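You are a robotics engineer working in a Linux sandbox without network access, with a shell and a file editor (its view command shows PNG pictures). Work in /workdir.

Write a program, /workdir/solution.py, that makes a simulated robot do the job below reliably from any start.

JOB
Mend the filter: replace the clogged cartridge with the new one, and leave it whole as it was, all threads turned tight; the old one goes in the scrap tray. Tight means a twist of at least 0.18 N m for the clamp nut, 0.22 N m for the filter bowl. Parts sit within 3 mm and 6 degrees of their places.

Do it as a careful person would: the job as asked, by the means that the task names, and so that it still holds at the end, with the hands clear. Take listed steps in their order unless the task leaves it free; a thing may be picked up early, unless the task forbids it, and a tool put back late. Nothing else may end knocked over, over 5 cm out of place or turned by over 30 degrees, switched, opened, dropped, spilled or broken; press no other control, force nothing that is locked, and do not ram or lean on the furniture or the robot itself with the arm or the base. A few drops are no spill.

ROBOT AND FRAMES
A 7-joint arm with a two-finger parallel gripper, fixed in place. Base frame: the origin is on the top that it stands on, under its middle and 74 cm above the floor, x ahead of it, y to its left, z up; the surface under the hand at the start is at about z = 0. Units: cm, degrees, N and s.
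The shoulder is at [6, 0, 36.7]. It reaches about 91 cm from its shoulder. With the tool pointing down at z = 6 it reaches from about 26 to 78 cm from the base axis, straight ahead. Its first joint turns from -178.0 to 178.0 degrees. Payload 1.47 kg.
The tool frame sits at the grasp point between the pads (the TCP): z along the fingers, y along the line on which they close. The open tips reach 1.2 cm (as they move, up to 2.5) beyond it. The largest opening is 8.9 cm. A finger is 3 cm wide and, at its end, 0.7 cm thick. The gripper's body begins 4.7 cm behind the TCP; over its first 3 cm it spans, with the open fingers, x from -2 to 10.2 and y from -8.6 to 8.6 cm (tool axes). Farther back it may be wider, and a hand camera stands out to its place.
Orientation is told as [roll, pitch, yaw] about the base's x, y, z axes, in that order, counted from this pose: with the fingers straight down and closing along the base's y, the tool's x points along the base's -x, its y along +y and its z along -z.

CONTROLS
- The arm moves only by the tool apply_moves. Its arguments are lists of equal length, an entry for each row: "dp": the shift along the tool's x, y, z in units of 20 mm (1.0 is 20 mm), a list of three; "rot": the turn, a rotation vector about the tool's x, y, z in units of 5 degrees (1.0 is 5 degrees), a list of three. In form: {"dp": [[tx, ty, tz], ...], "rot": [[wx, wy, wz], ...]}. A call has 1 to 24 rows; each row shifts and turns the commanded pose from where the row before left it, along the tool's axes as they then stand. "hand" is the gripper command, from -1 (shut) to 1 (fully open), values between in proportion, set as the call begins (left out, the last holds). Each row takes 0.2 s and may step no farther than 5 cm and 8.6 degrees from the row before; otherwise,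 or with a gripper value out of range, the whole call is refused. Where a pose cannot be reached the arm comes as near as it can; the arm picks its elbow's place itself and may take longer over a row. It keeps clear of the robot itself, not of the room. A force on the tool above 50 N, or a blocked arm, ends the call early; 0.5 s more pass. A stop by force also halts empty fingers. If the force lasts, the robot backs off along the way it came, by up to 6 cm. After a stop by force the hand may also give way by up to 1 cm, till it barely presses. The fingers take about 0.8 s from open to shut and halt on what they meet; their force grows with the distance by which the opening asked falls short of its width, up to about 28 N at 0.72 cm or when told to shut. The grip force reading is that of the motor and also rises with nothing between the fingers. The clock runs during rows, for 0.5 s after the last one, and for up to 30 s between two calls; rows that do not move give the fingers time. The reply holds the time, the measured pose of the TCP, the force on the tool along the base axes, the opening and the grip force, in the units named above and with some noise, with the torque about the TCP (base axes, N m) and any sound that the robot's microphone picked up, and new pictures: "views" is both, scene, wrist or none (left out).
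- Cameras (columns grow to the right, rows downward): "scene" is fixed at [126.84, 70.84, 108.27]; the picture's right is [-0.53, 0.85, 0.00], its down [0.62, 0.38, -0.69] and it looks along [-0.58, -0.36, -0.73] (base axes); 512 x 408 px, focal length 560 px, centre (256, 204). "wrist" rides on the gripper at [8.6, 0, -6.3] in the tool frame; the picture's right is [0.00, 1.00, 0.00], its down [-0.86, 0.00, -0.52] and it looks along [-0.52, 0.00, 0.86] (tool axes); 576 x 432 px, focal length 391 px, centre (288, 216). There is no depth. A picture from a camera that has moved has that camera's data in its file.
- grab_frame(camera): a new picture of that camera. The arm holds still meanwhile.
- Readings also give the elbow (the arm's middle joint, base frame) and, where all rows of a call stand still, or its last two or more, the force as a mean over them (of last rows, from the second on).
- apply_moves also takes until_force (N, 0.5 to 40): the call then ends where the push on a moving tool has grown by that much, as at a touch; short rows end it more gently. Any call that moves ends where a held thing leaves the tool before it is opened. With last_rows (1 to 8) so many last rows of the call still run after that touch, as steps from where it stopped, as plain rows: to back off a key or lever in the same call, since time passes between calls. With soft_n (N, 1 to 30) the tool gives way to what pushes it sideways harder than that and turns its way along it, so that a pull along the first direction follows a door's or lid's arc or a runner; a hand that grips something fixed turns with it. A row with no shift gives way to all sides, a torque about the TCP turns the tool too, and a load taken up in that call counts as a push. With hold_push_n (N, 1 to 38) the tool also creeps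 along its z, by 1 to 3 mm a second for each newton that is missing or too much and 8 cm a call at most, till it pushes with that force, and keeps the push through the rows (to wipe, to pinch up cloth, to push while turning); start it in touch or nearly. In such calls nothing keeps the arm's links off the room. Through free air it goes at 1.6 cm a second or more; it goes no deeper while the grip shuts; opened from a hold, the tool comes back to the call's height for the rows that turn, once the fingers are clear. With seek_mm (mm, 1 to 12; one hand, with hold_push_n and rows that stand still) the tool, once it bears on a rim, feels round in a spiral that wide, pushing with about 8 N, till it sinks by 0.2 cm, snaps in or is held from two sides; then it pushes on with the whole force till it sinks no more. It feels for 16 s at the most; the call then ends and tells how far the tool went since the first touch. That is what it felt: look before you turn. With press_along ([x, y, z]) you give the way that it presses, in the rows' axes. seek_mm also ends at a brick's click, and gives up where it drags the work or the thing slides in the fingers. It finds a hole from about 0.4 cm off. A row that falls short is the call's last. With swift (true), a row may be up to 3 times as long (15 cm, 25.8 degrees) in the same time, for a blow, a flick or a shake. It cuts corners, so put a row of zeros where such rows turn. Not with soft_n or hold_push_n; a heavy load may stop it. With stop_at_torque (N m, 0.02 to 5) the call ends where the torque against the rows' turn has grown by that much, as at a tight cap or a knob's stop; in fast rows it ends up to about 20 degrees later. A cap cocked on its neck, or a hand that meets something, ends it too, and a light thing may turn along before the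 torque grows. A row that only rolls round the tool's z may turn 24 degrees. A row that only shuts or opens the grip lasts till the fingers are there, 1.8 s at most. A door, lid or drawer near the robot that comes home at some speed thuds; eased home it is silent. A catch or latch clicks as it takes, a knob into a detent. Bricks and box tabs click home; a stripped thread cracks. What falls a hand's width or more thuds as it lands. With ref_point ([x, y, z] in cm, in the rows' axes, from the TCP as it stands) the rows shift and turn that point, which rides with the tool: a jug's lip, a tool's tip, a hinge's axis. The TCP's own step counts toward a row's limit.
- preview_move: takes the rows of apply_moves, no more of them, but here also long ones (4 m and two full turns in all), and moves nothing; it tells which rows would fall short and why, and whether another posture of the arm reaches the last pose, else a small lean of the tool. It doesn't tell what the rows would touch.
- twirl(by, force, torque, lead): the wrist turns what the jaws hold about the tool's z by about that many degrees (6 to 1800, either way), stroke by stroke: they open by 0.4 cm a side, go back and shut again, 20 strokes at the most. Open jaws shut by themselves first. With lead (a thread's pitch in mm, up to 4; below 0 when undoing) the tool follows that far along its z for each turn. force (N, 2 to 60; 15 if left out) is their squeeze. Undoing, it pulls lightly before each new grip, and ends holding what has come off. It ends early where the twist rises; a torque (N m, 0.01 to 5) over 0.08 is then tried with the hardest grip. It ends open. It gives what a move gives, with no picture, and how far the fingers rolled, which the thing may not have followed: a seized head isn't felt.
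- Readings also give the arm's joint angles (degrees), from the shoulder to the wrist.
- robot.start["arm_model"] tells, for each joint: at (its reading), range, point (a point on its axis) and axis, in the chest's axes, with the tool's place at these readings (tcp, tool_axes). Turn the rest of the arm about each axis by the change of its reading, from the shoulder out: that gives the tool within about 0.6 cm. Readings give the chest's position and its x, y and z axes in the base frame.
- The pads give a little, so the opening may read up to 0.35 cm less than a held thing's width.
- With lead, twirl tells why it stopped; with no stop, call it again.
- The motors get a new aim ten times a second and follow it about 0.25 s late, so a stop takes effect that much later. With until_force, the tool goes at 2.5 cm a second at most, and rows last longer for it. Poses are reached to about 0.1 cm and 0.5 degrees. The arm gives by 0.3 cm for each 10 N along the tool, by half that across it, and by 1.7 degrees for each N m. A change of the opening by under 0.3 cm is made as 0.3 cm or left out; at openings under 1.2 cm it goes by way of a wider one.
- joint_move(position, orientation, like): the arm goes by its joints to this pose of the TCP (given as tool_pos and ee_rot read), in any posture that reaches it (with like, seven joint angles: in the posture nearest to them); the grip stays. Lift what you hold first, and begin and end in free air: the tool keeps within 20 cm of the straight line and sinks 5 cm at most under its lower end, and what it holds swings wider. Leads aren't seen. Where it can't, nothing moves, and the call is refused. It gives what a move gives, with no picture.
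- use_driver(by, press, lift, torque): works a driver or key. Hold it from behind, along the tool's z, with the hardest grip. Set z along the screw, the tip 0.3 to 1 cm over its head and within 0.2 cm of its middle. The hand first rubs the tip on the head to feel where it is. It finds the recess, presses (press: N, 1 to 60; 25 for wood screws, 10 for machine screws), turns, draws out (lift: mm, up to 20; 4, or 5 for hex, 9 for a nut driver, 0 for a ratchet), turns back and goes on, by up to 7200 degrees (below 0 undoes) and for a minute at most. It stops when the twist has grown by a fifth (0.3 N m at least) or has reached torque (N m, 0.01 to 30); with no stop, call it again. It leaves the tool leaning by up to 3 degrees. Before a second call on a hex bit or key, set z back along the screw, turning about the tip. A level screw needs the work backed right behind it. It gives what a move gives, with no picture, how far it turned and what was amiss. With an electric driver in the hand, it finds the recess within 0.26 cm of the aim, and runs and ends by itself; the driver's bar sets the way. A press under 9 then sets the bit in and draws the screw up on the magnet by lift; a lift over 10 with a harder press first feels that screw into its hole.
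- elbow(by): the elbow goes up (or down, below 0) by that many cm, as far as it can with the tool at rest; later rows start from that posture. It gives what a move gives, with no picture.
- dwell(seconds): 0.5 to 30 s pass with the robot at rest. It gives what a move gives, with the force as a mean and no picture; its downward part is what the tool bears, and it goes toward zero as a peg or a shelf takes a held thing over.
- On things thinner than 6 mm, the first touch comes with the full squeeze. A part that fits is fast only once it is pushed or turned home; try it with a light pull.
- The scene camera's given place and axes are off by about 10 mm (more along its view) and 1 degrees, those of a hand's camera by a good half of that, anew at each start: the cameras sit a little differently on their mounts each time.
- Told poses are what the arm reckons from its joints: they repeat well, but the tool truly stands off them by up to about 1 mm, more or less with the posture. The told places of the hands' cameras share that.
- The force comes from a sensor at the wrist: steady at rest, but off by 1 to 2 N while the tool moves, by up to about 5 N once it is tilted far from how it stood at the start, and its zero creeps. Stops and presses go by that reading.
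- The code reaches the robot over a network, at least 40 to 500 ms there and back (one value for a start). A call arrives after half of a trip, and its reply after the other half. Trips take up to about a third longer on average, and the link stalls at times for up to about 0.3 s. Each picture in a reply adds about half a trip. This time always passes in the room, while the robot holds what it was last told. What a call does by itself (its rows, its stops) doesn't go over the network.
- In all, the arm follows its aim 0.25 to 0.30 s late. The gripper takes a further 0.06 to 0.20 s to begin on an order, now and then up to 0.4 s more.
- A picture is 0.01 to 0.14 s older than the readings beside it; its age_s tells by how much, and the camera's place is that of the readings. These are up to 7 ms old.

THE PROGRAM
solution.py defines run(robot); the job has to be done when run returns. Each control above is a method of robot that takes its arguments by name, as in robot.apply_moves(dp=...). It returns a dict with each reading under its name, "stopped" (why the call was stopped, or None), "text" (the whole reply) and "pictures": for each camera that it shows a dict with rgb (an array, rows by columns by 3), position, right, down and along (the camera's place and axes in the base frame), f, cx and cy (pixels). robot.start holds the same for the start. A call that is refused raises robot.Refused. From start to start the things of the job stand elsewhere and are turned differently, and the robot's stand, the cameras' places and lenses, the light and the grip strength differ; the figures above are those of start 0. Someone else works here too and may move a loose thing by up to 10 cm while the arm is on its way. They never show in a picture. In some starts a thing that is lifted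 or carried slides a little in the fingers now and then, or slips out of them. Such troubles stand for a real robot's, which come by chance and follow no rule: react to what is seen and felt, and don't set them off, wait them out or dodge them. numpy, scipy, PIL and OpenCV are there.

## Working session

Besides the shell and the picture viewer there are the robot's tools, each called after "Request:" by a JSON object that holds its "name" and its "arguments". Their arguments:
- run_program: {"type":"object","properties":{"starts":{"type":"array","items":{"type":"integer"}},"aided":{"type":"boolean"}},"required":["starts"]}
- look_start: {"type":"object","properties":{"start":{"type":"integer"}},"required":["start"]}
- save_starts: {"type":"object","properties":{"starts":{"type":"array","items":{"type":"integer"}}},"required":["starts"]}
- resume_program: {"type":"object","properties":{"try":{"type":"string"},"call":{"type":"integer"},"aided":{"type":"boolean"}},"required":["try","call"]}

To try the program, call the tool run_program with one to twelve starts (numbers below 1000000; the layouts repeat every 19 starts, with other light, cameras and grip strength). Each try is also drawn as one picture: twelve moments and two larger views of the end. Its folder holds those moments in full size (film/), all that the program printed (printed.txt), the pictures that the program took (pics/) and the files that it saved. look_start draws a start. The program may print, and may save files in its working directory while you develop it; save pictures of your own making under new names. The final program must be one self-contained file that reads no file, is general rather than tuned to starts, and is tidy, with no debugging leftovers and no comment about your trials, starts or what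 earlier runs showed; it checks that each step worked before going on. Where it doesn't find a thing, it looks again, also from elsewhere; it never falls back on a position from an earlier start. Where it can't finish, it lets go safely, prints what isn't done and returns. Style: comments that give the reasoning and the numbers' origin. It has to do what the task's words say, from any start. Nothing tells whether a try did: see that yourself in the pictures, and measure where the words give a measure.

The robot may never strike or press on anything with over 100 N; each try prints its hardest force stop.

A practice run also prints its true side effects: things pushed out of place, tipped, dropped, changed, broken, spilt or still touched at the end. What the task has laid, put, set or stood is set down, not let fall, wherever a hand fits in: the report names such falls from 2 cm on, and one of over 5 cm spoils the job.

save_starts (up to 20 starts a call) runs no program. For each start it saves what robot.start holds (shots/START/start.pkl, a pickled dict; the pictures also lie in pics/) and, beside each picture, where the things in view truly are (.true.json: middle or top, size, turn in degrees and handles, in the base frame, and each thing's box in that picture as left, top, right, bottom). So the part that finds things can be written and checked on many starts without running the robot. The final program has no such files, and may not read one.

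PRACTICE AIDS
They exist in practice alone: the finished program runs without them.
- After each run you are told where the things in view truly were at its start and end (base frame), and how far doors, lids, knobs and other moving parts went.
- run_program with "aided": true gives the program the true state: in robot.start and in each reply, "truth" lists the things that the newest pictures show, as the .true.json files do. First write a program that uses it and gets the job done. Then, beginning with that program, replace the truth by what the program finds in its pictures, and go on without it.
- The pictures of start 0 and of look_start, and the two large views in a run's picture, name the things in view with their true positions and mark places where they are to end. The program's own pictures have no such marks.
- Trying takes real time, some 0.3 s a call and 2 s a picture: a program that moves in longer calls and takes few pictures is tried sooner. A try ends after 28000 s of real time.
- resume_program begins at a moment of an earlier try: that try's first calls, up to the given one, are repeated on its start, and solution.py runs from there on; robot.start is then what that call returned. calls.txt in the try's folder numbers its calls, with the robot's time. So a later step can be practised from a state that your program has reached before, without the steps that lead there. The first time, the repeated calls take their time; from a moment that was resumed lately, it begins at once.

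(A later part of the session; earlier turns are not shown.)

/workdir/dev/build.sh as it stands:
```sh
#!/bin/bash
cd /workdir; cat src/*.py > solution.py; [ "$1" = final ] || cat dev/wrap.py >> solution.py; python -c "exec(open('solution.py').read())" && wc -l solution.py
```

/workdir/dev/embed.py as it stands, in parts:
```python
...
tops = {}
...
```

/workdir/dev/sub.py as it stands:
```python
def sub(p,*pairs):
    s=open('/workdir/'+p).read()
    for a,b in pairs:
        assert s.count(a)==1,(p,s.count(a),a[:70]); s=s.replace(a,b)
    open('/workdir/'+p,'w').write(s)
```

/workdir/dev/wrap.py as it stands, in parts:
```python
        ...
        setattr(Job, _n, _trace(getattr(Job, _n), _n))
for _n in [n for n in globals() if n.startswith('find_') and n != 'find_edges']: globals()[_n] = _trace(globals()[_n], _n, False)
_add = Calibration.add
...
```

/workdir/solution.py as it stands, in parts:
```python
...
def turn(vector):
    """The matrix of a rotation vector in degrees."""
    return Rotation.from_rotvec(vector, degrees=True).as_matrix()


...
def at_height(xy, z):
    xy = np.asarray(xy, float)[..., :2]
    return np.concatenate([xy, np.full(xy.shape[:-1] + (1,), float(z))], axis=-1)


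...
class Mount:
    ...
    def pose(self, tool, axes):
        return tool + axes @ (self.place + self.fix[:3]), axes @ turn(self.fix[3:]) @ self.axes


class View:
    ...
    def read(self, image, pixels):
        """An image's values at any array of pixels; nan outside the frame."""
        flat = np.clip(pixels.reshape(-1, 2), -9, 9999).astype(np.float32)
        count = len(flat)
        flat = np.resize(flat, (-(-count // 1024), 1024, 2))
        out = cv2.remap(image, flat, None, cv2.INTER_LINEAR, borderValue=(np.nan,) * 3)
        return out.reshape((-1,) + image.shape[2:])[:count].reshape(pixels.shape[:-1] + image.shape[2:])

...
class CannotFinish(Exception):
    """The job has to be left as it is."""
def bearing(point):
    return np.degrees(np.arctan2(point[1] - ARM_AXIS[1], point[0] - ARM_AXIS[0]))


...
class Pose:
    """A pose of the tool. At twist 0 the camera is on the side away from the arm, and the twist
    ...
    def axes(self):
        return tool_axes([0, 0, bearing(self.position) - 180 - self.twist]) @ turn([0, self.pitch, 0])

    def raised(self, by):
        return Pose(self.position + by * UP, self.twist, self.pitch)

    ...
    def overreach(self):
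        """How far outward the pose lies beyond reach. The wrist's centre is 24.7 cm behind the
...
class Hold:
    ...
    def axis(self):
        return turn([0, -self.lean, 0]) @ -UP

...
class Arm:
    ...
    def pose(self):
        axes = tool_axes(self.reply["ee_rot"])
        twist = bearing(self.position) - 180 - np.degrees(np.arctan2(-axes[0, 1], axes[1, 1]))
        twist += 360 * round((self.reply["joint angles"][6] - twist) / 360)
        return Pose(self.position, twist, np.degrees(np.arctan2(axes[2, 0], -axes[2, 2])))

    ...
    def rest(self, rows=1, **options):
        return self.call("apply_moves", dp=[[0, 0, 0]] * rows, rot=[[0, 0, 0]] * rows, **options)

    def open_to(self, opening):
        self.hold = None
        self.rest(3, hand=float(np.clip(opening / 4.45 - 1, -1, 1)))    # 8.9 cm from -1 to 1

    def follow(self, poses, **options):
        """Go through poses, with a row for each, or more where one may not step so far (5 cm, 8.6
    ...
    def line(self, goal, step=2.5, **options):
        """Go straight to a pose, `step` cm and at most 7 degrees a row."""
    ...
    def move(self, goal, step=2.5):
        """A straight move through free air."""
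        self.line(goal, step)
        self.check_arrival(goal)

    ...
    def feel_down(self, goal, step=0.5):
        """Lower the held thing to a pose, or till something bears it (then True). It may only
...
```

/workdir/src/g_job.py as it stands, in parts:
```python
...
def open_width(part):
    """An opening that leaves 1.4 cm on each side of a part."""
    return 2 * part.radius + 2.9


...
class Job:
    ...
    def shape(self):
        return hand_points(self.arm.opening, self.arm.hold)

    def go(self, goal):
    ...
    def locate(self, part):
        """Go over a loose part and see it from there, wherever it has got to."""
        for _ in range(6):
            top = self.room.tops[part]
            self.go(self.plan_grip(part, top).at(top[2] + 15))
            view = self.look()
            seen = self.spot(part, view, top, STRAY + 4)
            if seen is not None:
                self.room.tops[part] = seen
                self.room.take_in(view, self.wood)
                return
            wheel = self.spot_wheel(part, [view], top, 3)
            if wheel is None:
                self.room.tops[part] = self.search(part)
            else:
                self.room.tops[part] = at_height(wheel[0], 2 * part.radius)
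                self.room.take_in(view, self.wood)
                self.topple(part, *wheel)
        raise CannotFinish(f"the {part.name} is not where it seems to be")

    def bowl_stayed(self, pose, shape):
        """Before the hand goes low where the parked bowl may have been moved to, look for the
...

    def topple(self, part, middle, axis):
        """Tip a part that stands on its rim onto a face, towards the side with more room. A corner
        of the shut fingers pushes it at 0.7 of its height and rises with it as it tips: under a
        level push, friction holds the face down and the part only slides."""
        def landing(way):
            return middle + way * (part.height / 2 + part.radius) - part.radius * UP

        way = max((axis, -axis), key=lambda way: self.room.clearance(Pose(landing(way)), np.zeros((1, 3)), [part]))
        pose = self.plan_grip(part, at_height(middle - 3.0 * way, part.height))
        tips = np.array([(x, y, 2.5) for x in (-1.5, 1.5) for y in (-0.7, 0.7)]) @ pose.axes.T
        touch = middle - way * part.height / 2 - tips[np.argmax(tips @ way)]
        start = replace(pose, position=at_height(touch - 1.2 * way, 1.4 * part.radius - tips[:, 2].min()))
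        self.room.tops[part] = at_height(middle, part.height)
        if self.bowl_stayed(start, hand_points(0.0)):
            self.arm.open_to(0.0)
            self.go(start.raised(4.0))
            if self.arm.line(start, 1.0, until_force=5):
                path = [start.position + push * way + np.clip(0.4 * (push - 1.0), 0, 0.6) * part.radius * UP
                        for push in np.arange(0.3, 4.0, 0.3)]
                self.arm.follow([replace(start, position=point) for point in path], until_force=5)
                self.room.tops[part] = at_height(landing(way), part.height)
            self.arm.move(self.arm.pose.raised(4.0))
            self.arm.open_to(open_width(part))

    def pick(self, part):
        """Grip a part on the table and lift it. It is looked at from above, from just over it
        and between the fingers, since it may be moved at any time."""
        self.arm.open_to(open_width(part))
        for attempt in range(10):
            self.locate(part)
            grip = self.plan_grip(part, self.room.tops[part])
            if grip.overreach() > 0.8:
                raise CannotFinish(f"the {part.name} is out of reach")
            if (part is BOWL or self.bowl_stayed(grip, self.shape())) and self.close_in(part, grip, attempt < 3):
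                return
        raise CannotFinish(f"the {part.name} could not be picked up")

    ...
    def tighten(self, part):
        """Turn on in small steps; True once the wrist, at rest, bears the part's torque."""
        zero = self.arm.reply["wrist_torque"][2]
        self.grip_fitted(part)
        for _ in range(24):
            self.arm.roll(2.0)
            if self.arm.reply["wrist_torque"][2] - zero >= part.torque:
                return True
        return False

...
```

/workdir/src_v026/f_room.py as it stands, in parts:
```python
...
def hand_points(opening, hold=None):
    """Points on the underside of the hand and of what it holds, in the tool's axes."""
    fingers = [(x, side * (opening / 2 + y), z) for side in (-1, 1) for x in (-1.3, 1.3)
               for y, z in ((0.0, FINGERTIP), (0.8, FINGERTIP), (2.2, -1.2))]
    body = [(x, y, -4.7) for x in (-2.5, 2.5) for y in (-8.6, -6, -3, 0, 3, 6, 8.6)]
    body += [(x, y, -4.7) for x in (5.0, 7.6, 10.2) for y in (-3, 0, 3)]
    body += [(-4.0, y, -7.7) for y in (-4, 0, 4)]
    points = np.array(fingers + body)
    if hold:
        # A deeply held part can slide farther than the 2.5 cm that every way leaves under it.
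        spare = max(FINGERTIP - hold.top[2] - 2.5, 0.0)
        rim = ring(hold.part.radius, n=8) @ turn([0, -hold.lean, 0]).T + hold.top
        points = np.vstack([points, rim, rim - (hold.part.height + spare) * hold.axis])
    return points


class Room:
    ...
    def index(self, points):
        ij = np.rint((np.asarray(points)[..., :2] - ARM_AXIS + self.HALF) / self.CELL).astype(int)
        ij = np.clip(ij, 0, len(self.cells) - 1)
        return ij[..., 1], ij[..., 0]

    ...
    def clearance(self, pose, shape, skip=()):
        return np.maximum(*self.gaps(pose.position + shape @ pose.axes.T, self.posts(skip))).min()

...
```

View /workdir/runs/032_start11/film.png

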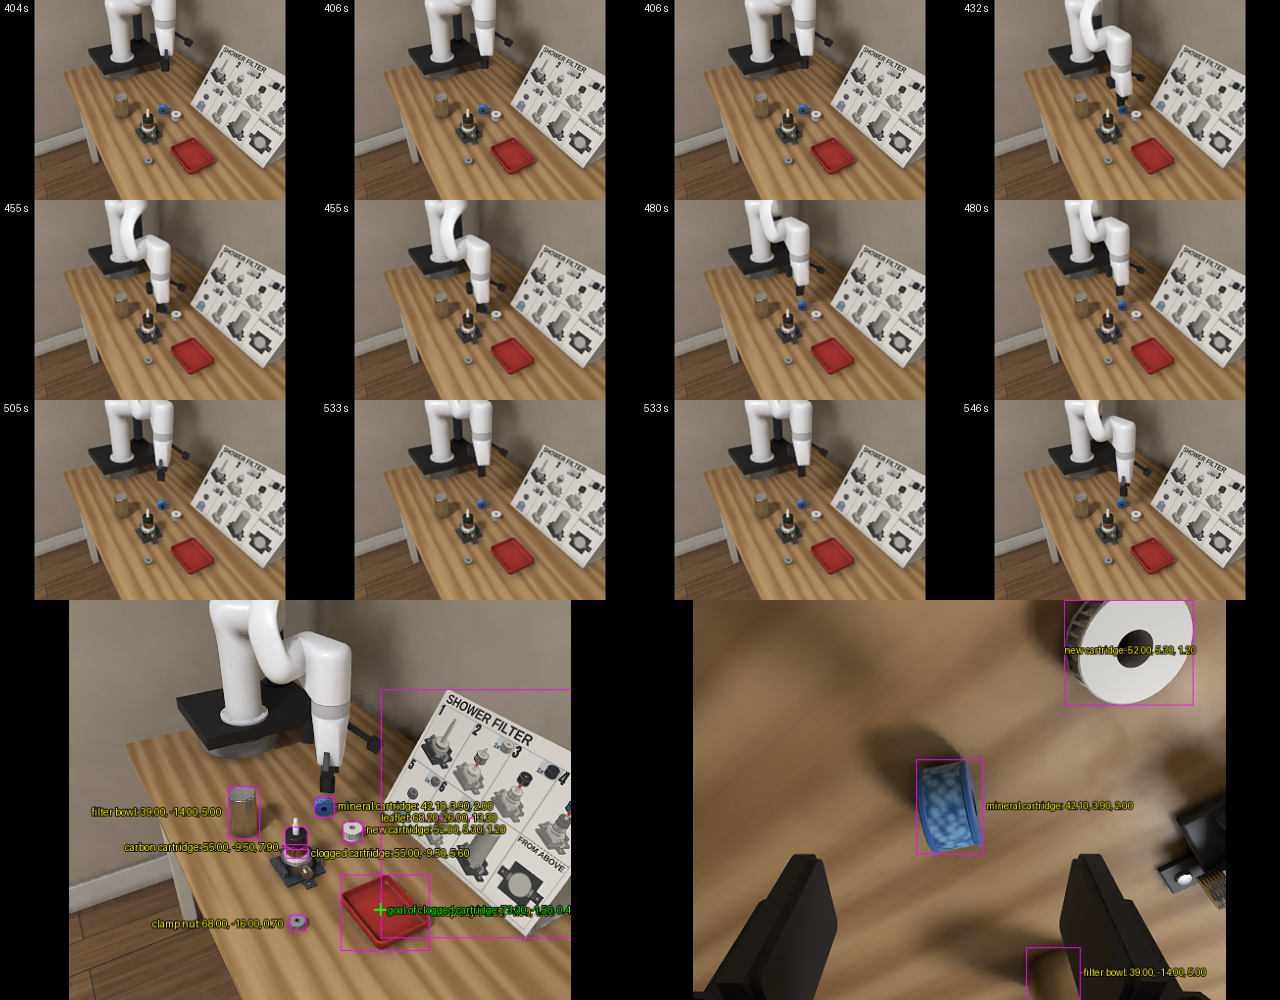

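```bash
cd /workdir && python - <<'E'
exec(open('dev/sub.py').read())
s=open('src/g_job.py').read()
a=s.index('    def topple'); b=s.index('    def pick(')
s=s[:a]+'''    def topple(self, part, middle, axis):
        """Lay a part that stands on its rim onto a face: grip it across, tip it by 45 degrees (it
        goes over from 29 on) and let go of it on the table."""
        def pose_for(twist, pitch):
            return Pose(middle - 1.4 * Pose(middle, twist, pitch).axes[:, 2], twist, pitch)

        def room_at(twist):
            tipped = pose_for(twist, 45.0)
            return min(self.room.clearance(tipped, self.shape(), [part]), 2.0 - abs(twist) / 200, -tipped.overreach())

        square = (bearing(middle) - np.degrees(np.arctan2(axis[1], axis[0]))) % 180
        twist = max((t for t in (square, square - 180) if abs(t) < 150), key=room_at)
        grip, tipped = pose_for(twist, 0.0), pose_for(twist, 45.0)
        if grip.overreach() > 0.8 or tipped.overreach() > 0.8:
            raise CannotFinish(f"the {part.name} has rolled out of reach")
        if self.bowl_stayed(grip, self.shape()) and self.bowl_stayed(tipped, self.shape()):
            self.go(grip.raised(6.0))
            if self.arm.line(grip, 1.0, until_force=5):
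                self.arm.rest(3, hand=-1.0)
                self.arm.follow([pose_for(twist, pitch).raised(0.8) for pitch in range(0, 46, 5)], until_force=12)
                self.arm.feel_down(self.arm.pose.raised(-1.2), 0.12)
                self.arm.open_to(open_width(part))
            self.arm.move(self.arm.pose.raised(6.0), 1.5)

'''+s[b:]
open('src/g_job.py','w').write(s)
sub('src/g_job.py',
("""                self.room.tops[part] = at_height(wheel[0], 2 * part.radius)
""","""                self.room.tops[part] = at_height(wheel[0], part.height)
"""))
sub('src/f_room.py',
("""    body += [(-4.0, y, -7.7) for y in (-4, 0, 4)]""","""    body += [(-4.0, y, z) for y in (-4, 0, 4) for z in (-7.7, -12.0, -18.0)]"""))
E
dev/build.sh; python dev/embed.py runs/027_start11 169 "mineral cartridge" >> solution.py
```

```text
1647 solution.py
```

Request:
{"name": "resume_program", "arguments": {"try": "027_start11", "call": 169, "aided": true}}

```text
start 11: the program ran to its end; ended at 502 s after 45 calls; force stops 0; side effects: none; picture: runs/033_start11/film.png
truly, at the start (base frame, cm): new cartridge middle [52.0, 5.3, 1.2], turned -48.0 degrees; filter bowl middle [55.0, -9.5, 8.4], turned 0.0 degrees; scrap top [73.3, -1.5, 0.4], turned 0.0 degrees
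truly, at the end (base frame, cm): new cartridge middle [52.0, 5.3, 1.2], turned -48.0 degrees; carbon cartridge middle [55.0, -9.5, 7.9], turned 0.0 degrees; mineral cartridge middle [39.0, 7.0, 1.2], turned 108.0 degrees; clamp nut middle [68.0, -16.0, 0.7], turned -127.0 degrees; filter bowl middle [39.0, -14.0, 5.0], turned -65.0 degrees; clogged cartridge middle [55.0, -9.5, 5.6], turned 0.0 degrees; scrap top [73.3, -1.5, 0.4], turned 0.0 degrees; leaflet middle [68.2, 26.0, 13.3], turned 1.0 degrees; scrap tray middle [73.3, -1.5, 1.1], turned 0.0 degrees
```

```bash
cd /workdir && cut -c1-170 runs/033_start11/trace.txt | sed -n 8,75p
```

```text
    =find_upright(mineral) None
    >spot_wheel  mineral [V] [43.62 4.13 2.30] 3
      =find_wheels(mineral) <generator object find_wheels at 0x7f617330f6e0>
    >topple  mineral [46.29 2.15 2.10] [-0.84 0.54 0.00]
      >bowl_stayed  P([46.29 2.15 3.50] 36 0) [..44]
        #4 10  t418 p[46.33 2.06 24.03] r[-0.10 -0.10] J7 33 w7.05 g0 F[-0.30 0.00 -0.90] M0.01  
        #5 1 views=wrist t419 p[46.33 2.05 24.04] r[-0.20 -0.10] J7 33 w7.05 g0 F[-0.30 -0.10 -0.80] M0.00  
           T mineral c[46.30 2.10 2.10] tilt 90 z[-0.10 4.30] inhand [-0.02 0.05 20.79]
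        =find_upright(bowl) None
        =find_upright(bowl) None
        >locate  bowl
          #6 6  t422 p[38.85 -13.95 24.89] r[0.00 -0.10] J7 -2 w7.05 g0 F[-0.40 0.20 -0.60] M-0.01  
          #7 1 views=wrist t423 p[38.94 -13.91 24.90] r[0.20 -0.10] J7 -2 w7.05 g0 F[-0.50 0.30 -0.60] M-0.01  
             T mineral c[46.30 2.10 2.10] tilt 90 z[-0.10 4.30] inhand [0.53 -17.69 21.59]
             T filter c[39.00 -14.00 5.00] tilt 0 z[0.00 9.90] inhand [0.12 0.01 14.95]
          =find_upright(bowl) [39.03 -13.99 9.90]
      >bowl_stayed  P([45.46 2.69 3.09] 36 45) [..44]
        #8 8  t426 p[45.44 2.60 24.07] r[0.00 45.00] J7 113 w7.05 g0 F[0.10 0.30 -1.20] M-0.06  
        #9 1 views=wrist t427 p[45.43 2.63 24.06] r[-0.10 44.90] J7 112 w7.05 g0 F[0.00 0.10 -1.50] M-0.04  
           T mineral c[46.30 2.10 2.10] tilt 90 z[-0.10 4.30] inhand [-13.97 0.02 15.46]
        =find_upright(bowl) None
        =find_upright(bowl) None
        >locate  bowl
          #10 8  t430 p[39.06 -14.01 24.90] r[-0.10 0.10] J7 7 w7.05 g0 F[-0.50 0.10 -1.10] M-0.01  
          #11 1 views=wrist t431 p[39.10 -13.98 24.89] r[0.10 0.10] J7 8 w7.05 g0 F[-0.20 0.60 -0.80] M-0.01  
             T mineral c[46.30 2.10 2.10] tilt 90 z[-0.10 4.30] inhand [0.34 -17.65 21.61]
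             T filter c[39.00 -14.00 5.00] tilt 0 z[0.00 9.90] inhand [-0.11 0.03 14.94]
          =find_upright(bowl) [39.04 -13.99 9.90]
      #12 9  t434 p[46.29 2.17 9.56] r[-0.10 0.00] J7 29 w7.05 g0 F[0.00 0.10 -0.40] M0.00  
      #13 7 until_force=5 t438 p[46.30 2.11 3.44] r[0.00 -0.10] J7 26 w7.05 g0 F[-0.50 -0.10 -0.70] M0.00  
      #14 3 hand=-1.00 t440 p[46.29 2.10 3.46] r[0.00 0.00] J7 26 w4.20 g28 F[-0.50 -0.10 -0.50] M0.00  
      #15 10 until_force=12 t443 p[45.48 2.71 3.84] r[0.30 45.10] J7 44 w4.20 g28 F[0.10 0.70 -1.80] M-0.09  
      #16 11 until_force=5 t445 p[45.45 2.69 3.25] r[-0.40 45.00] J7 45 w4.20 g28 F[-0.40 0.40 -0.60] M-0.01 STOP stopped in row 8: the force on the tool changed by as mu
      #17 6 until_force=5 t447 p[45.44 2.65 3.25] r[0.40 45.00] J7 45 w4.20 g28 F[-0.40 0.30 -0.20] M-0.04 STOP stopped in row 4: the force on the tool changed by as much
      #18 3 hand=0.60 t449 p[45.45 2.65 3.24] r[0.40 45.00] J7 45 w7.05 g0 F[-0.10 0.10 -1.10] M-0.04  
      #19 4  t451 p[45.40 2.61 9.22] r[-0.40 44.90] J7 36 w7.05 g0 F[-0.10 0.50 -1.40] M-0.06  
    #20 18  t455 p[46.31 2.19 17.30] r[0.30 0.10] J7 -26 w7.05 g0 F[0.00 0.00 -0.90] M0.00  
    #21 1 views=wrist t456 p[46.32 2.20 17.29] r[0.20 0.10] J7 -26 w7.05 g0 F[-0.10 0.00 -0.90] M0.00  
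       T mineral c[44.80 2.90 1.20] tilt 0 z[0.00 2.30] inhand [-0.92 -1.47 14.93]
    =find_upright(mineral) [44.79 3.02 2.30]
  >bowl_stayed  P([44.79 3.02 2.75] -30 0) [..44]
    #22 3  t458 p[44.82 3.05 24.05] r[0.10 -0.30] J7 -38 w7.05 g0 F[0.10 -0.40 -0.70] M0.00  
    #23 1 views=wrist t460 p[44.82 3.03 24.03] r[0.10 -0.30] J7 -38 w7.05 g0 F[0.20 -0.20 -0.70] M-0.01  
       T mineral c[44.80 2.90 1.20] tilt 0 z[0.00 2.30] inhand [0.02 0.06 21.68]
    =find_upright(bowl) None
    =find_upright(bowl) None
    >locate  bowl
      #24 9  t463 p[38.98 -13.93 24.89] r[-0.20 0.10] J7 -10 w7.05 g0 F[-0.50 0.20 -0.50] M0.00  
      #25 1 views=wrist t464 p[38.99 -13.92 24.88] r[-0.10 0.10] J7 -10 w7.05 g0 F[-0.40 0.30 -0.40] M-0.01  
         T filter c[39.00 -14.00 5.00] tilt 0 z[0.00 9.90] inhand [0.01 0.10 14.93]
      =find_upright(bowl) [39.03 -13.98 9.90]
  >close_in  mineral P([44.79 3.02 2.75] -30 0) True
    #26 9  t467 p[44.73 3.09 24.94] r[0.00 0.10] J7 -39 w7.05 g0 F[-0.30 0.10 -0.90] M0.01  
    #27 8  t469 p[44.81 2.99 7.25] r[-0.20 -0.10] J7 -6 w7.05 g0 F[-0.40 -0.20 -0.90] M-0.01  
    #28 1 views=wrist t470 p[44.79 2.98 7.29] r[-0.20 -0.10] J7 -6 w7.05 g0 F[-0.50 -0.10 -0.80] M0.01  
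       T mineral c[44.80 2.90 1.20] tilt 0 z[0.00 2.30] inhand [-0.03 0.09 4.94]
    =find_upright(mineral) [44.73 2.98 2.30]
    #29 1  t472 p[44.79 2.98 7.28] r[-0.20 -0.10] J7 -6 w7.05 g0 F[-0.30 -0.20 -0.90] M0.00  
    #30 1 views=wrist t473 p[44.79 2.98 7.28] r[-0.20 -0.10] J7 -6 w7.05 g0 F[-0.30 -0.10 -0.80] M0.01  
       T mineral c[44.80 2.90 1.20] tilt 0 z[0.00 2.30] inhand [-0.03 0.09 4.93]
    =find_upright(mineral) [44.73 2.98 2.30]
    #31 1  t474 p[44.57 2.96 6.29] r[0.30 0.20] J7 -3 w7.05 g0 F[-0.40 0.10 -0.70] M0.00  
    #32 4 until_force=5 t477 p[44.80 2.98 2.72] r[-0.10 -0.10] J7 2 w7.05 g0 F[-0.30 0.00 -0.70] M0.00  
    #33 1  t478 p[44.79 2.99 2.71] r[-0.10 -0.10] J7 2 w7.05 g0 F[-0.30 0.00 -0.70] M0.00  
    #34 1 views=wrist t479 p[44.79 2.99 2.71] r[-0.10 -0.10] J7 2 w7.05 g0 F[-0.30 0.00 -0.80] M0.00  
       T mineral c[44.80 2.90 1.20] tilt 0 z[0.00 2.30] inhand [-0.04 0.08 0.36]
    >shut_on  mineral [44.73 2.98 2.30]
      #35 3 hand=-1.00 t481 p[44.79 2.98 2.71] r[-0.10 -0.10] J7 2 w4.16 g28 F[-0.30 0.00 -0.40] M0.00  
```

```bash
cd /workdir && python - <<'E'
exec(open('dev/sub.py').read())
s=open('src/g_job.py').read()
a=s.index('    def topple'); b=s.index('    def pick(')
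s=s[:a]+'''    def topple(self, part, middle, axis):
        """Lay a part that stands on its rim onto a face: grip it across, tip it by 45 degrees (it
        goes over from 29 on) and let go of it on the table."""
        def pose_for(twist, pitch=0.0):
            return Pose(middle - 1.4 * Pose(middle, twist, pitch).axes[:, 2], twist, pitch)

        def room_at(twist):
            return min(self.room.clearance(pose_for(twist), swept, [part]), 2.0 - abs(twist) / 200,
                       -pose_for(twist, 45.0).overreach())

        pinch = np.array([0.0, 0.0, 1.4])
        swept = np.vstack([self.shape(), (self.shape() - pinch) @ turn([0, 45, 0]).T + pinch])
        square = (bearing(middle) - np.degrees(np.arctan2(axis[1], axis[0]))) % 180
        twist = max((t for t in (square, square - 180) if abs(t) < 150), key=room_at)
        if max(pose_for(twist, pitch).overreach() for pitch in (0.0, 45.0)) > 0.8:
            raise CannotFinish(f"the {part.name} has rolled out of reach")
        if self.bowl_stayed(pose_for(twist), swept):
            self.go(pose_for(twist).raised(6.0))
            if self.arm.line(pose_for(twist), 1.0, until_force=5):
                self.arm.rest(3, hand=-1.0)
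                self.arm.follow([pose_for(twist, pitch).raised(0.8) for pitch in range(0, 46, 5)], until_force=12)
                self.arm.feel_down(self.arm.pose.raised(-1.2), 0.12)
                self.arm.open_to(open_width(part))
            self.arm.move(self.arm.pose.raised(6.0), 1.5)

'''+s[b:]
open('src/g_job.py','w').write(s)
E
dev/build.sh; python dev/embed.py runs/027_start9 368 "carbon cartridge" >> solution.py
```

```text
1648 solution.py
```

Request:
{"name": "resume_program", "arguments": {"try": "027_start9", "call": 368, "aided": true}}

```text
start 9: the program ran to its end; ended at 823 s after 72 calls; force stops 0; side effects: none; picture: runs/034_start9/film.png
truly, at the start (base frame, cm): new cartridge middle [53.7, 44.1, 1.2], turned 158.0 degrees; filter bowl middle [50.0, 29.5, 8.4], turned 180.0 degrees; scrap top [28.0, 17.5, 0.4], turned -164.0 degrees; scrap tray middle [28.0, 17.5, 1.1], turned -164.0 degrees; leaflet middle [56.6, -4.7, 13.3], turned 172.0 degrees
truly, at the end (base frame, cm): new cartridge middle [49.9, 29.5, 5.6], turned 133.0 degrees; carbon cartridge middle [62.5, 22.0, 1.2], turned 40.0 degrees; mineral cartridge middle [43.5, 17.0, 1.2], turned -59.0 degrees; clamp nut middle [37.1, 36.0, 0.7], turned 41.0 degrees; filter bowl middle [15.5, 38.7, 5.0], turned 176.0 degrees; clogged cartridge middle [28.0, 17.5, 1.6], turned -160.0 degrees; scrap top [28.0, 17.5, 0.4], turned -164.0 degrees; leaflet middle [56.6, -4.7, 13.3], turned 172.0 degrees; scrap tray middle [28.0, 17.5, 1.1], turned -164.0 degrees
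Trying again: the bowl stands in the hand's way
```

```bash
cd /workdir && grep -v "#" runs/034_start9/trace.txt | cut -c1-150 | head -90
```

```text
>pick  carbon
  >locate  carbon
       T carbon c[62.50 24.50 2.10] tilt 90 z[-0.40 4.60] inhand [4.19 2.94 14.03]
    =find_upright(carbon) None
    =find_upright(carbon) None
    >spot_wheel  carbon [V] [57.79 26.48 2.30] 3
      =find_wheels(carbon) <generator object find_wheels at 0x7f6a9b0af6e0>
    >search  carbon
         T new c[49.90 29.50 5.60] tilt 0 z[4.40 6.70] inhand [0.05 -0.10 30.27]
         T carbon c[62.50 24.50 2.10] tilt 90 z[-0.40 4.60] inhand [7.76 11.04 33.78]
      =find_upright(carbon) None
      =find_upright(carbon) None
         T new c[49.90 29.50 5.60] tilt 0 z[4.40 6.70] inhand [-0.11 0.07 30.31]
         T carbon c[62.50 24.50 2.10] tilt 90 z[-0.40 4.60] inhand [5.80 -12.13 33.82]
      =find_upright(carbon) None
      =find_upright(carbon) None
         T new c[49.90 29.50 5.60] tilt 0 z[4.40 6.70] inhand [0.23 -0.04 30.27]
         T carbon c[62.50 24.50 2.10] tilt 90 z[-0.40 4.60] inhand [-13.26 1.18 33.82]
      =find_upright(carbon) None
      =find_upright(carbon) [62.71 24.49 2.30]
       T carbon c[62.50 24.50 2.10] tilt 90 z[-0.40 4.60] inhand [0.01 -0.26 14.05]
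    =find_upright(carbon) None
    =find_upright(carbon) None
    >spot_wheel  carbon [V] [62.71 24.49 2.30] 3
      =find_wheels(carbon) <generator object find_wheels at 0x7f6a9b0af6e0>
    >topple  carbon [63.03 23.88 2.10] [-0.76 0.65 0.00]
      >bowl_stayed  P([63.03 23.88 3.50] 63 0) [..88]
        !! bowl_stayed Crowded("the bowl stands in the hand's way")
      !! topple Crowded("the bowl stands in the hand's way")
    !! locate Crowded("the bowl stands in the hand's way")
  !! pick Crowded("the bowl stands in the hand's way")
>recover  carbon 9.00
>pick  bowl
  >locate  bowl
       T carbon c[62.50 24.50 2.10] tilt 90 z[-0.40 4.60] inhand [-2.27 -3.62 21.69]
       T filter c[65.80 21.80 5.00] tilt 0 z[0.00 9.90] inhand [-0.06 0.03 15.00]
    =find_upright(bowl) [65.73 21.76 9.90]
  >close_in  bowl P([65.73 21.76 7.60] 0 0) True
       T carbon c[62.50 24.50 2.10] tilt 90 z[-0.40 4.60] inhand [-1.97 -3.73 11.62]
       T filter c[65.80 21.80 5.00] tilt 0 z[0.00 9.90] inhand [0.18 -0.05 4.92]
    =find_upright(bowl) [65.74 21.71 9.90]
       T carbon c[62.50 24.50 2.10] tilt 90 z[-0.40 4.60] inhand [-2.16 -3.66 11.60]
       T filter c[65.80 21.80 5.00] tilt 0 z[0.00 9.90] inhand [0.05 -0.01 4.90]
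    =find_upright(bowl) [65.75 21.73 9.90]
       T carbon c[62.50 24.50 2.10] tilt 90 z[-0.40 4.60] inhand [-2.07 -3.75 4.31]
       T filter c[65.80 21.80 5.00] tilt 0 z[0.00 9.90] inhand [0.07 -0.07 -2.39]
    >shut_on  bowl [65.75 21.73 9.90]
>park 
  >bowl_stayed  P([15.50 38.51 7.57] 0 0) [..44]
     T carbon c[62.50 24.50 2.10] tilt 90 z[-0.40 4.60] inhand [-2.42 48.90 8.85]
     T filter c[15.70 38.70 9.70] tilt 1 z[4.70 14.70] inhand [0.10 -0.00 -2.28]
  =find_in_hand(H(bowl [-0.01 -0.00 -2.33] 0.0)) [H(bowl [-0.01 0.00 -2.25] 0.0) 0.71]
  >set_down  [15.50 38.50 9.90] 0.00
     T carbon c[62.50 24.50 2.10] tilt 90 z[-0.40 4.60] inhand [-2.64 48.99 11.67]
     T filter c[15.50 38.70 5.00] tilt 0 z[0.00 9.90] inhand [0.19 -0.02 4.97]
  =find_upright(bowl) [15.58 38.59 9.90]
>pick  carbon
  >locate  carbon
       T carbon c[62.50 24.50 2.10] tilt 90 z[-0.40 4.60] inhand [-0.36 -0.79 14.11]
    =find_upright(carbon) None
    =find_upright(carbon) None
    >spot_wheel  carbon [V] [63.03 23.88 2.30] 3
      =find_wheels(carbon) <generator object find_wheels at 0x7f6a9b0af6e0>
    >topple  carbon [62.30 24.48 2.10] [-0.35 0.94 0.00]
      >bowl_stayed  P([62.30 24.48 3.50] -87 0) [..88]
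       T carbon c[63.30 23.30 1.20] tilt 0 z[0.00 2.30] inhand [1.07 1.01 14.90]
    =find_upright(carbon) [63.30 23.30 2.30]
  >bowl_stayed  P([63.30 23.30 2.75] 30 0) [..44]
  >close_in  carbon P([63.30 23.30 2.75] 30 0) True
       T carbon c[63.30 23.30 1.20] tilt 0 z[0.00 2.30] inhand [-0.01 -0.11 4.97]
    =find_upright(carbon) [63.29 23.28 2.30]
       T carbon c[63.30 23.30 1.20] tilt 0 z[0.00 2.30] inhand [0.07 -0.02 4.99]
    =find_upright(carbon) [63.28 23.29 2.30]
       T carbon c[63.30 23.30 1.20] tilt 0 z[0.00 2.30] inhand [0.05 -0.02 0.34]
    >shut_on  carbon [63.28 23.29 2.30]
>park 
  >bowl_stayed  P([62.48 22.00 2.69] 30 0) [..44]
     T carbon c[62.40 22.00 5.60] tilt 0 z[4.40 6.80] inhand [-0.02 -0.01 0.38]
  =find_in_hand(H(carbon [0.02 -0.00 0.39] 0.0)) [H(carbon [0.02 -0.00 0.39] 0.0) 0.72]
  >set_down  [62.50 22.00 2.30] 30.00
     T carbon c[62.50 22.00 1.20] tilt 0 z[0.00 2.30] inhand [-0.00 -0.04 4.97]
  =find_upright(carbon) [62.53 21.96 2.30]
```

```bash
cd /workdir && python - <<'E'
exec(open('dev/sub.py').read())
sub('src/g_job.py',
("""            if self.arm.reply["wrist_torque"][2] - zero >= part.torque:
                return True
""","""            torque = self.arm.reply["wrist_torque"][2] - zero
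            if torque >= part.torque:
                print(f"The {part.name} is tightened to {torque:.2f} N m")
                return True
"""))
E
sed -i "s/if n.startswith('find_') and n != 'find_edges'/if n.startswith('find_') and n not in ('find_edges', 'find_wheels')/" dev/wrap.py
dev/build.sh && cat dev/drop.py >> solution.py && python -c "import solution"
```

```text
1650 solution.py
```

Request:
{"name": "run_program", "arguments": {"starts": [0,7,12,13,15,16,17,18,1,4,10,11], "aided": true}}

```text
start 0: the program ran to its end; ended at 783 s after 417 calls; force stops 0; side effects: pressed on dressing wall east with the arm or base; picture: runs/035_start0/film.png
truly, at the start (base frame, cm): new cartridge middle [73.0, 33.3, 1.2], turned 83.0 degrees; filter bowl middle [55.0, 29.5, 8.4], turned 180.0 degrees; scrap top [21.7, 28.1, 0.4], turned -176.0 degrees; scrap tray middle [21.7, 28.1, 1.1], turned -176.0 degrees
truly, at the end (base frame, cm): new cartridge middle [55.1, 29.5, 5.6], turned 176.0 degrees; carbon cartridge middle [55.1, 29.4, 7.9], turned -168.0 degrees; mineral cartridge middle [40.2, 23.7, 1.2], turned -13.0 degrees; clamp nut middle [44.0, 38.9, 0.7], turned 9.0 degrees; filter bowl middle [67.5, 18.3, 5.0], turned 141.0 degrees; clogged cartridge middle [21.9, 28.0, 1.6], turned 89.0 degrees; scrap top [21.7, 28.1, 0.4], turned -176.0 degrees
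Trying again: the mineral cartridge slipped out of the fingers
Trying again: the carbon cartridge slipped out of the fingers
Trying again: the carbon cartridge slipped out of the fingers
Trying again: the mineral cartridge slipped out of the fingers
Trying again: the arm did not get to where it was sent
Trying again: the arm did not get to where it was sent
Trying again: the arm did not get to where it was sent
Trying again: the arm did not get to where it was sent
Trying again: the arm did not get to where it was sent
Trying again: the arm did not get to where it was sent
Stopped: the mineral cartridge could not be put in its place
Not done, or not confirmed: clamp nut, filter bowl, mineral cartridge

start 7: the program ran to its end; ended at 1210 s after 544 calls; force stops 0; side effects: none; picture: runs/035_start7/film.png
truly, at the start (base frame, cm): new cartridge middle [32.3, -77.7, 1.2], turned -98.0 degrees; filter bowl middle [19.5, -50.0, 8.4], turned 90.0 degrees; scrap top [8.9, -23.6, 0.4], turned 86.0 degrees; leaflet middle [-8.5, -62.6, 13.3], turned 93.0 degrees; scrap tray middle [8.9, -23.6, 1.1], turned 86.0 degrees
truly, at the end (base frame, cm): new cartridge middle [19.4, -50.1, 5.6], turned -118.0 degrees; carbon cartridge middle [19.5, -49.9, 7.9], turned -69.0 degrees; mineral cartridge middle [2.7, -62.1, 2.0], turned -163.0 degrees; clamp nut middle [9.9, -39.1, 0.7], turned -88.0 degrees; filter bowl middle [29.4, -61.6, 5.0], turned 61.0 degrees; clogged cartridge middle [9.2, -23.7, 1.6], turned -37.0 degrees; scrap top [8.9, -23.6, 0.4], turned 86.0 degrees; leaflet middle [-9.0, -62.6, 13.3], turned 93.0 degrees
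Trying again: the carbon cartridge slipped out of the fingers
Trying again: the carbon cartridge slipped out of the fingers
Trying again: the carbon cartridge slipped out of the fingers
Trying again: the bowl stands in the hand's way
Trying again: the carbon cartridge slipped out of the fingers
Trying again: the mineral cartridge slipped out of the fingers
Stopped: the mineral cartridge is not where it seems to be
Not done, or not confirmed: clamp nut, filter bowl, mineral cartridge

start 12: the program ran to its end; ended at 765 s after 440 calls; force stops 0; side effects: none; picture: runs/035_start12/film.png
truly, at the start (base frame, cm): new cartridge middle [43.5, 58.2, 1.2], turned 56.0 degrees; filter bowl middle [25.1, 52.7, 8.4], turned -135.0 degrees; scrap top [6.9, 45.2, 0.4], turned -102.0 degrees; leaflet middle [46.9, 25.7, 13.3], turned -125.0 degrees
truly, at the end (base frame, cm): new cartridge middle [25.1, 52.7, 5.6], turned 175.0 degrees; carbon cartridge middle [25.1, 52.6, 7.9], turned -97.0 degrees; mineral cartridge middle [25.2, 52.7, 10.2], turned -142.0 degrees; clamp nut middle [39.0, 48.5, 0.7], turned 24.0 degrees; filter bowl middle [26.9, 36.0, 5.0], turned 162.0 degrees; clogged cartridge middle [7.0, 45.2, 1.6], turned -102.0 degrees; scrap top [6.9, 45.2, 0.4], turned -102.0 degrees; leaflet middle [46.9, 25.7, 13.3], turned -125.0 degrees; scrap tray middle [6.9, 45.2, 1.1], turned -102.0 degrees
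Trying again: the mineral cartridge slipped out of the fingers
Trying again: the mineral cartridge slipped out of the fingers
Trying again: the carbon cartridge slipped out of the fingers
Trying again: the carbon cartridge slipped out of the fingers
Stopped: (test ends)
Not done, or not confirmed: clamp nut, filter bowl

start 13: the program ran to its end; ended at 934 s after 415 calls; force stops 0; side effects: none; picture: runs/035_start13/film.png
truly, at the start (base frame, cm): new cartridge middle [72.4, 40.5, 1.2], turned -79.0 degrees; filter bowl middle [55.0, 29.5, 8.4], turned 180.0 degrees; scrap top [37.2, 36.4, 0.4], turned -143.0 degrees; scrap tray middle [37.2, 36.4, 1.1], turned -143.0 degrees
truly, at the end (base frame, cm): new cartridge middle [55.0, 29.5, 5.6], turned -96.0 degrees; carbon cartridge middle [62.0, 14.6, 2.1], turned 49.0 degrees; mineral cartridge middle [60.5, 39.6, 1.2], turned -130.0 degrees; clamp nut middle [43.5, 25.1, 0.7], turned -31.0 degrees; filter bowl middle [19.9, 38.9, 5.0], turned 166.0 degrees; clogged cartridge middle [37.3, 36.5, 1.6], turned 154.0 degrees; scrap top [37.2, 36.4, 0.4], turned -143.0 degrees; leaflet middle [54.5, 4.2, 13.3], turned 167.0 degrees; scrap tray middle [37.2, 36.4, 1.1], turned -143.0 degrees
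Trying again: the mineral cartridge slipped out of the fingers
Trying again: the mineral cartridge slipped out of the fingers
Trying again: the carbon cartridge slipped out of the fingers
Stopped: the carbon cartridge has rolled out of reach
Not done, or not confirmed: carbon cartridge, clamp nut, filter bowl, mineral cartridge

start 15: the program ran to its end; ended at 894 s after 497 calls; force stops 0; side effects: none; picture: runs/035_start15/film.png
truly, at the start (base frame, cm): new cartridge middle [11.0, -57.1, 1.2], turned 119.0 degrees; filter bowl middle [19.5, -50.0, 8.4], turned 90.0 degrees; scrap top [15.4, -17.5, 0.4], turned 115.0 degrees; scrap tray middle [15.4, -17.5, 1.1], turned 115.0 degrees
truly, at the end (base frame, cm): new cartridge middle [19.4, -50.0, 5.6], turned 147.0 degrees; carbon cartridge middle [19.4, -50.0, 7.9], turned 1.0 degrees; mineral cartridge middle [19.5, -50.0, 10.2], turned -9.0 degrees; clamp nut middle [30.4, -59.4, 0.7], turned -160.0 degrees; filter bowl middle [27.4, -35.4, 5.0], turned 52.0 degrees; clogged cartridge middle [16.2, -19.1, 1.6], turned 148.0 degrees; scrap top [15.4, -17.5, 0.4], turned 115.0 degrees
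Trying again: the mineral cartridge slipped out of the fingers
Trying again: the mineral cartridge slipped out of the fingers
Trying again: the carbon cartridge slipped out of the fingers
Trying again: the carbon cartridge slipped out of the fingers
Trying again: the carbon cartridge slipped out of the fingers
Trying again: the mineral cartridge slipped out of the fingers
Trying again: the mineral cartridge slipped out of the fingers
Stopped: (test ends)
Not done, or not confirmed: clamp nut, filter bowl

start 16: the program ran to its end; ended at 789 s after 387 calls; force stops 0; side effects: none; picture: runs/035_start16/film.png
truly, at the start (base frame, cm): new cartridge middle [63.1, 11.5, 1.2], turned -119.0 degrees; filter bowl middle [50.0, 19.5, 8.4], turned 180.0 degrees; scrap top [31.4, 20.6, 0.4], turned 168.0 degrees; scrap tray middle [31.4, 20.6, 1.1], turned 168.0 degrees; leaflet middle [53.2, -8.0, 13.3], turned -168.0 degrees
truly, at the end (base frame, cm): new cartridge middle [50.0, 19.5, 5.6], turned -154.0 degrees; carbon cartridge middle [50.0, 19.4, 7.9], turned -110.0 degrees; mineral cartridge middle [50.0, 19.4, 10.2], turned 174.0 degrees; clamp nut middle [40.4, 8.5, 0.7], turned 6.0 degrees; filter bowl middle [63.4, 29.1, 5.0], turned 130.0 degrees; clogged cartridge middle [31.5, 20.7, 1.6], turned 179.0 degrees; scrap top [31.4, 20.6, 0.4], turned 168.0 degrees; leaflet middle [53.2, -8.0, 13.3], turned -168.0 degrees; scrap tray middle [31.4, 20.6, 1.1], turned 168.0 degrees
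Trying again: the mineral cartridge slipped out of the fingers
Trying again: the mineral cartridge slipped out of the fingers
Trying again: the carbon cartridge slipped out of the fingers
Stopped: (test ends)
Not done, or not confirmed: clamp nut, filter bowl

start 17: the program ran to its end; ended at 874 s after 403 calls; force stops 0; side effects: none; picture: runs/035_start17/film.png
truly, at the start (base frame, cm): new cartridge middle [52.6, 12.4, 1.2], turned 50.0 degrees; filter bowl middle [45.0, 24.5, 8.4], turned 180.0 degrees; scrap top [25.6, 32.6, 0.4], turned -176.0 degrees; leaflet middle [46.0, -9.5, 13.3], turned 177.0 degrees
truly, at the end (base frame, cm): new cartridge middle [45.0, 24.5, 5.6], turned 81.0 degrees; carbon cartridge middle [45.1, 24.4, 7.9], turned -117.0 degrees; mineral cartridge middle [45.1, 24.5, 10.2], turned 29.0 degrees; clamp nut middle [32.6, 17.0, 0.7], turned -19.0 degrees; filter bowl middle [59.1, 33.4, 5.0], turned 130.0 degrees; clogged cartridge middle [25.6, 32.5, 1.6], turned -153.0 degrees; scrap top [25.6, 32.6, 0.4], turned -176.0 degrees; scrap tray middle [25.6, 32.6, 1.1], turned -176.0 degrees; leaflet middle [46.0, -9.5, 13.3], turned 177.0 degrees
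Trying again: the mineral cartridge slipped out of the fingers
Trying again: the carbon cartridge slipped out of the fingers
Trying again: the carbon cartridge slipped out of the fingers
Stopped: (test ends)
Not done, or not confirmed: clamp nut, filter bowl

start 18: the program ran to its end; ended at 1163 s after 530 calls; force stops 0; side effects: none; picture: runs/035_start18/film.png
truly, at the start (base frame, cm): new cartridge middle [64.2, 40.3, 1.2], turned -175.0 degrees; filter bowl middle [45.0, 29.5, 8.4], turned 180.0 degrees; scrap top [9.9, 30.0, 0.4], turned 154.0 degrees; scrap tray middle [9.9, 30.0, 1.1], turned 154.0 degrees
truly, at the end (base frame, cm): new cartridge middle [45.1, 29.4, 5.6], turned -173.0 degrees; carbon cartridge middle [38.6, 33.1, 2.1], turned 40.0 degrees; mineral cartridge middle [34.6, 39.6, 1.2], turned -98.0 degrees; clamp nut middle [33.6, 20.4, 0.7], turned -20.0 degrees; filter bowl middle [61.1, 25.4, 5.0], turned 158.0 degrees; clogged cartridge middle [10.0, 30.0, 1.6], turned -119.0 degrees; scrap top [9.9, 30.0, 0.4], turned 154.0 degrees; leaflet middle [53.3, 2.9, 13.3], turned -168.0 degrees
Trying again: the mineral cartridge slipped out of the fingers
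Trying again: the mineral cartridge slipped out of the fingers
Trying again: the carbon cartridge slipped out of the fingers
Trying again: the carbon cartridge slipped out of the fingers
Trying again: the carbon cartridge slipped out of the fingers
Stopped: the carbon cartridge is not where it seems to be
Not done, or not confirmed: carbon cartridge, clamp nut, filter bowl, mineral cartridge

start 1: the program ran to its end; ended at 468 s after 217 calls; force stops 0; side effects: sf mineral on the floor; picture: runs/035_start1/film.png
truly, at the start (base frame, cm): new cartridge middle [41.7, -69.3, 1.2], turned 47.0 degrees; filter bowl middle [29.5, -45.0, 8.4], turned 90.0 degrees; scrap top [36.6, -11.2, 0.4], turned 98.0 degrees; scrap tray middle [36.6, -11.2, 1.1], turned 98.0 degrees
truly, at the end (base frame, cm): new cartridge middle [29.0, -59.5, 1.2], turned 41.0 degrees; carbon cartridge middle [29.5, -45.0, 7.9], turned 90.0 degrees; clamp nut middle [40.5, -54.5, 0.7], turned -149.0 degrees; filter bowl middle [39.0, -31.5, 5.0], turned 56.0 degrees; clogged cartridge middle [29.5, -45.0, 5.6], turned 90.0 degrees; scrap top [36.6, -11.2, 0.4], turned 98.0 degrees; leaflet middle [3.3, -44.2, 13.3], turned 77.0 degrees
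Trying again: the mineral cartridge slipped out of the fingers
Stopped: the mineral cartridge was not found
Not done, or not confirmed: clamp nut, clogged cartridge, filter bowl, mineral cartridge, new cartridge

start 4: the program ran to its end; ended at 692 s after 330 calls; force stops 0; side effects: none; picture: runs/035_start4/film.png
truly, at the start (base frame, cm): new cartridge middle [59.3, 33.5, 1.2], turned 149.0 degrees; filter bowl middle [50.0, 29.5, 8.4], turned 180.0 degrees; scrap top [27.7, 27.8, 0.4], turned 146.0 degrees; scrap tray middle [27.7, 27.8, 1.1], turned 146.0 degrees
truly, at the end (base frame, cm): new cartridge middle [60.2, 33.9, 1.2], turned 149.0 degrees; carbon cartridge middle [55.7, 35.7, 1.2], turned -144.0 degrees; mineral cartridge middle [64.9, 26.0, 1.2], turned -101.0 degrees; clamp nut middle [39.0, 39.0, 0.7], turned 14.0 degrees; filter bowl middle [39.0, 16.9, 5.0], turned -166.0 degrees; clogged cartridge middle [50.0, 29.5, 5.6], turned -180.0 degrees; scrap top [27.7, 27.8, 0.4], turned 146.0 degrees; leaflet middle [62.9, 4.4, 13.3], turned -160.0 degrees; scrap tray middle [27.7, 27.8, 1.1], turned 146.0 degrees
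Trying again: the mineral cartridge slipped out of the fingers
Trying again: the mineral cartridge slipped out of the fingers
Trying again: the carbon cartridge slipped out of the fingers
Stopped: the carbon cartridge could not be picked up
Not done, or not confirmed: carbon cartridge, clamp nut, clogged cartridge, filter bowl, mineral cartridge, new cartridge

start 10: the program ran to its end; ended at 543 s after 263 calls; force stops 0; side effects: none; picture: runs/035_start10/film.png
truly, at the start (base frame, cm): new cartridge middle [62.2, 34.7, 1.2], turned 7.0 degrees; filter bowl middle [50.0, 24.5, 8.4], turned 180.0 degrees; scrap top [31.5, 16.8, 0.4], turned -166.0 degrees; scrap tray middle [31.5, 16.8, 1.1], turned -166.0 degrees; leaflet middle [43.0, -9.5, 13.3], turned -165.0 degrees
truly, at the end (base frame, cm): new cartridge middle [62.2, 34.7, 1.2], turned 7.0 degrees; carbon cartridge middle [61.3, 11.9, 1.2], turned -86.0 degrees; mineral cartridge middle [27.0, 32.1, 1.2], turned -169.0 degrees; clamp nut middle [37.0, 31.5, 0.7], turned 13.0 degrees; filter bowl middle [66.5, 13.0, 5.0], turned 112.0 degrees; clogged cartridge middle [50.0, 24.5, 5.6], turned -180.0 degrees; scrap top [31.5, 16.8, 0.4], turned -166.0 degrees; scrap tray middle [31.5, 16.8, 1.1], turned -166.0 degrees; leaflet middle [43.0, -9.5, 13.3], turned -165.0 degrees
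Trying again: the mineral cartridge slipped out of the fingers
Trying again: the mineral cartridge slipped out of the fingers
Trying again: the carbon cartridge slipped out of the fingers
Stopped: the carbon cartridge is not where it seems to be
Not done, or not confirmed: carbon cartridge, clamp nut, clogged cartridge, filter bowl, mineral cartridge, new cartridge

start 11: the program ran to its end; ended at 1156 s after 524 calls; force stops 0; side effects: none; picture: runs/035_start11/film.png
truly, at the start (base frame, cm): new cartridge middle [52.0, 5.3, 1.2], turned -48.0 degrees; filter bowl middle [55.0, -9.5, 8.4], turned 0.0 degrees; scrap top [73.3, -1.5, 0.4], turned 0.0 degrees
truly, at the end (base frame, cm): new cartridge middle [55.0, -9.4, 5.6], turned -50.0 degrees; carbon cartridge middle [55.0, -9.4, 7.9], turned 3.0 degrees; mineral cartridge middle [55.0, -9.4, 10.2], turned 0.0 degrees; clamp nut middle [68.0, -16.5, 0.7], turned 83.0 degrees; filter bowl middle [39.1, -14.0, 5.0], turned -66.0 degrees; clogged cartridge middle [73.6, -1.4, 1.6], turned -6.0 degrees; scrap top [73.3, -1.5, 0.4], turned 0.0 degrees; scrap tray middle [73.3, -1.5, 1.1], turned 0.0 degrees
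Trying again: the mineral cartridge slipped out of the fingers
Trying again: the mineral cartridge slipped out of the fingers
Trying again: the carbon cartridge slipped out of the fingers
Trying again: the carbon cartridge slipped out of the fingers
Trying again: the carbon cartridge slipped out of the fingers
Trying again: the carbon cartridge slipped out of the fingers
Stopped: (test ends)
Not done, or not confirmed: clamp nut, filter bowl
```

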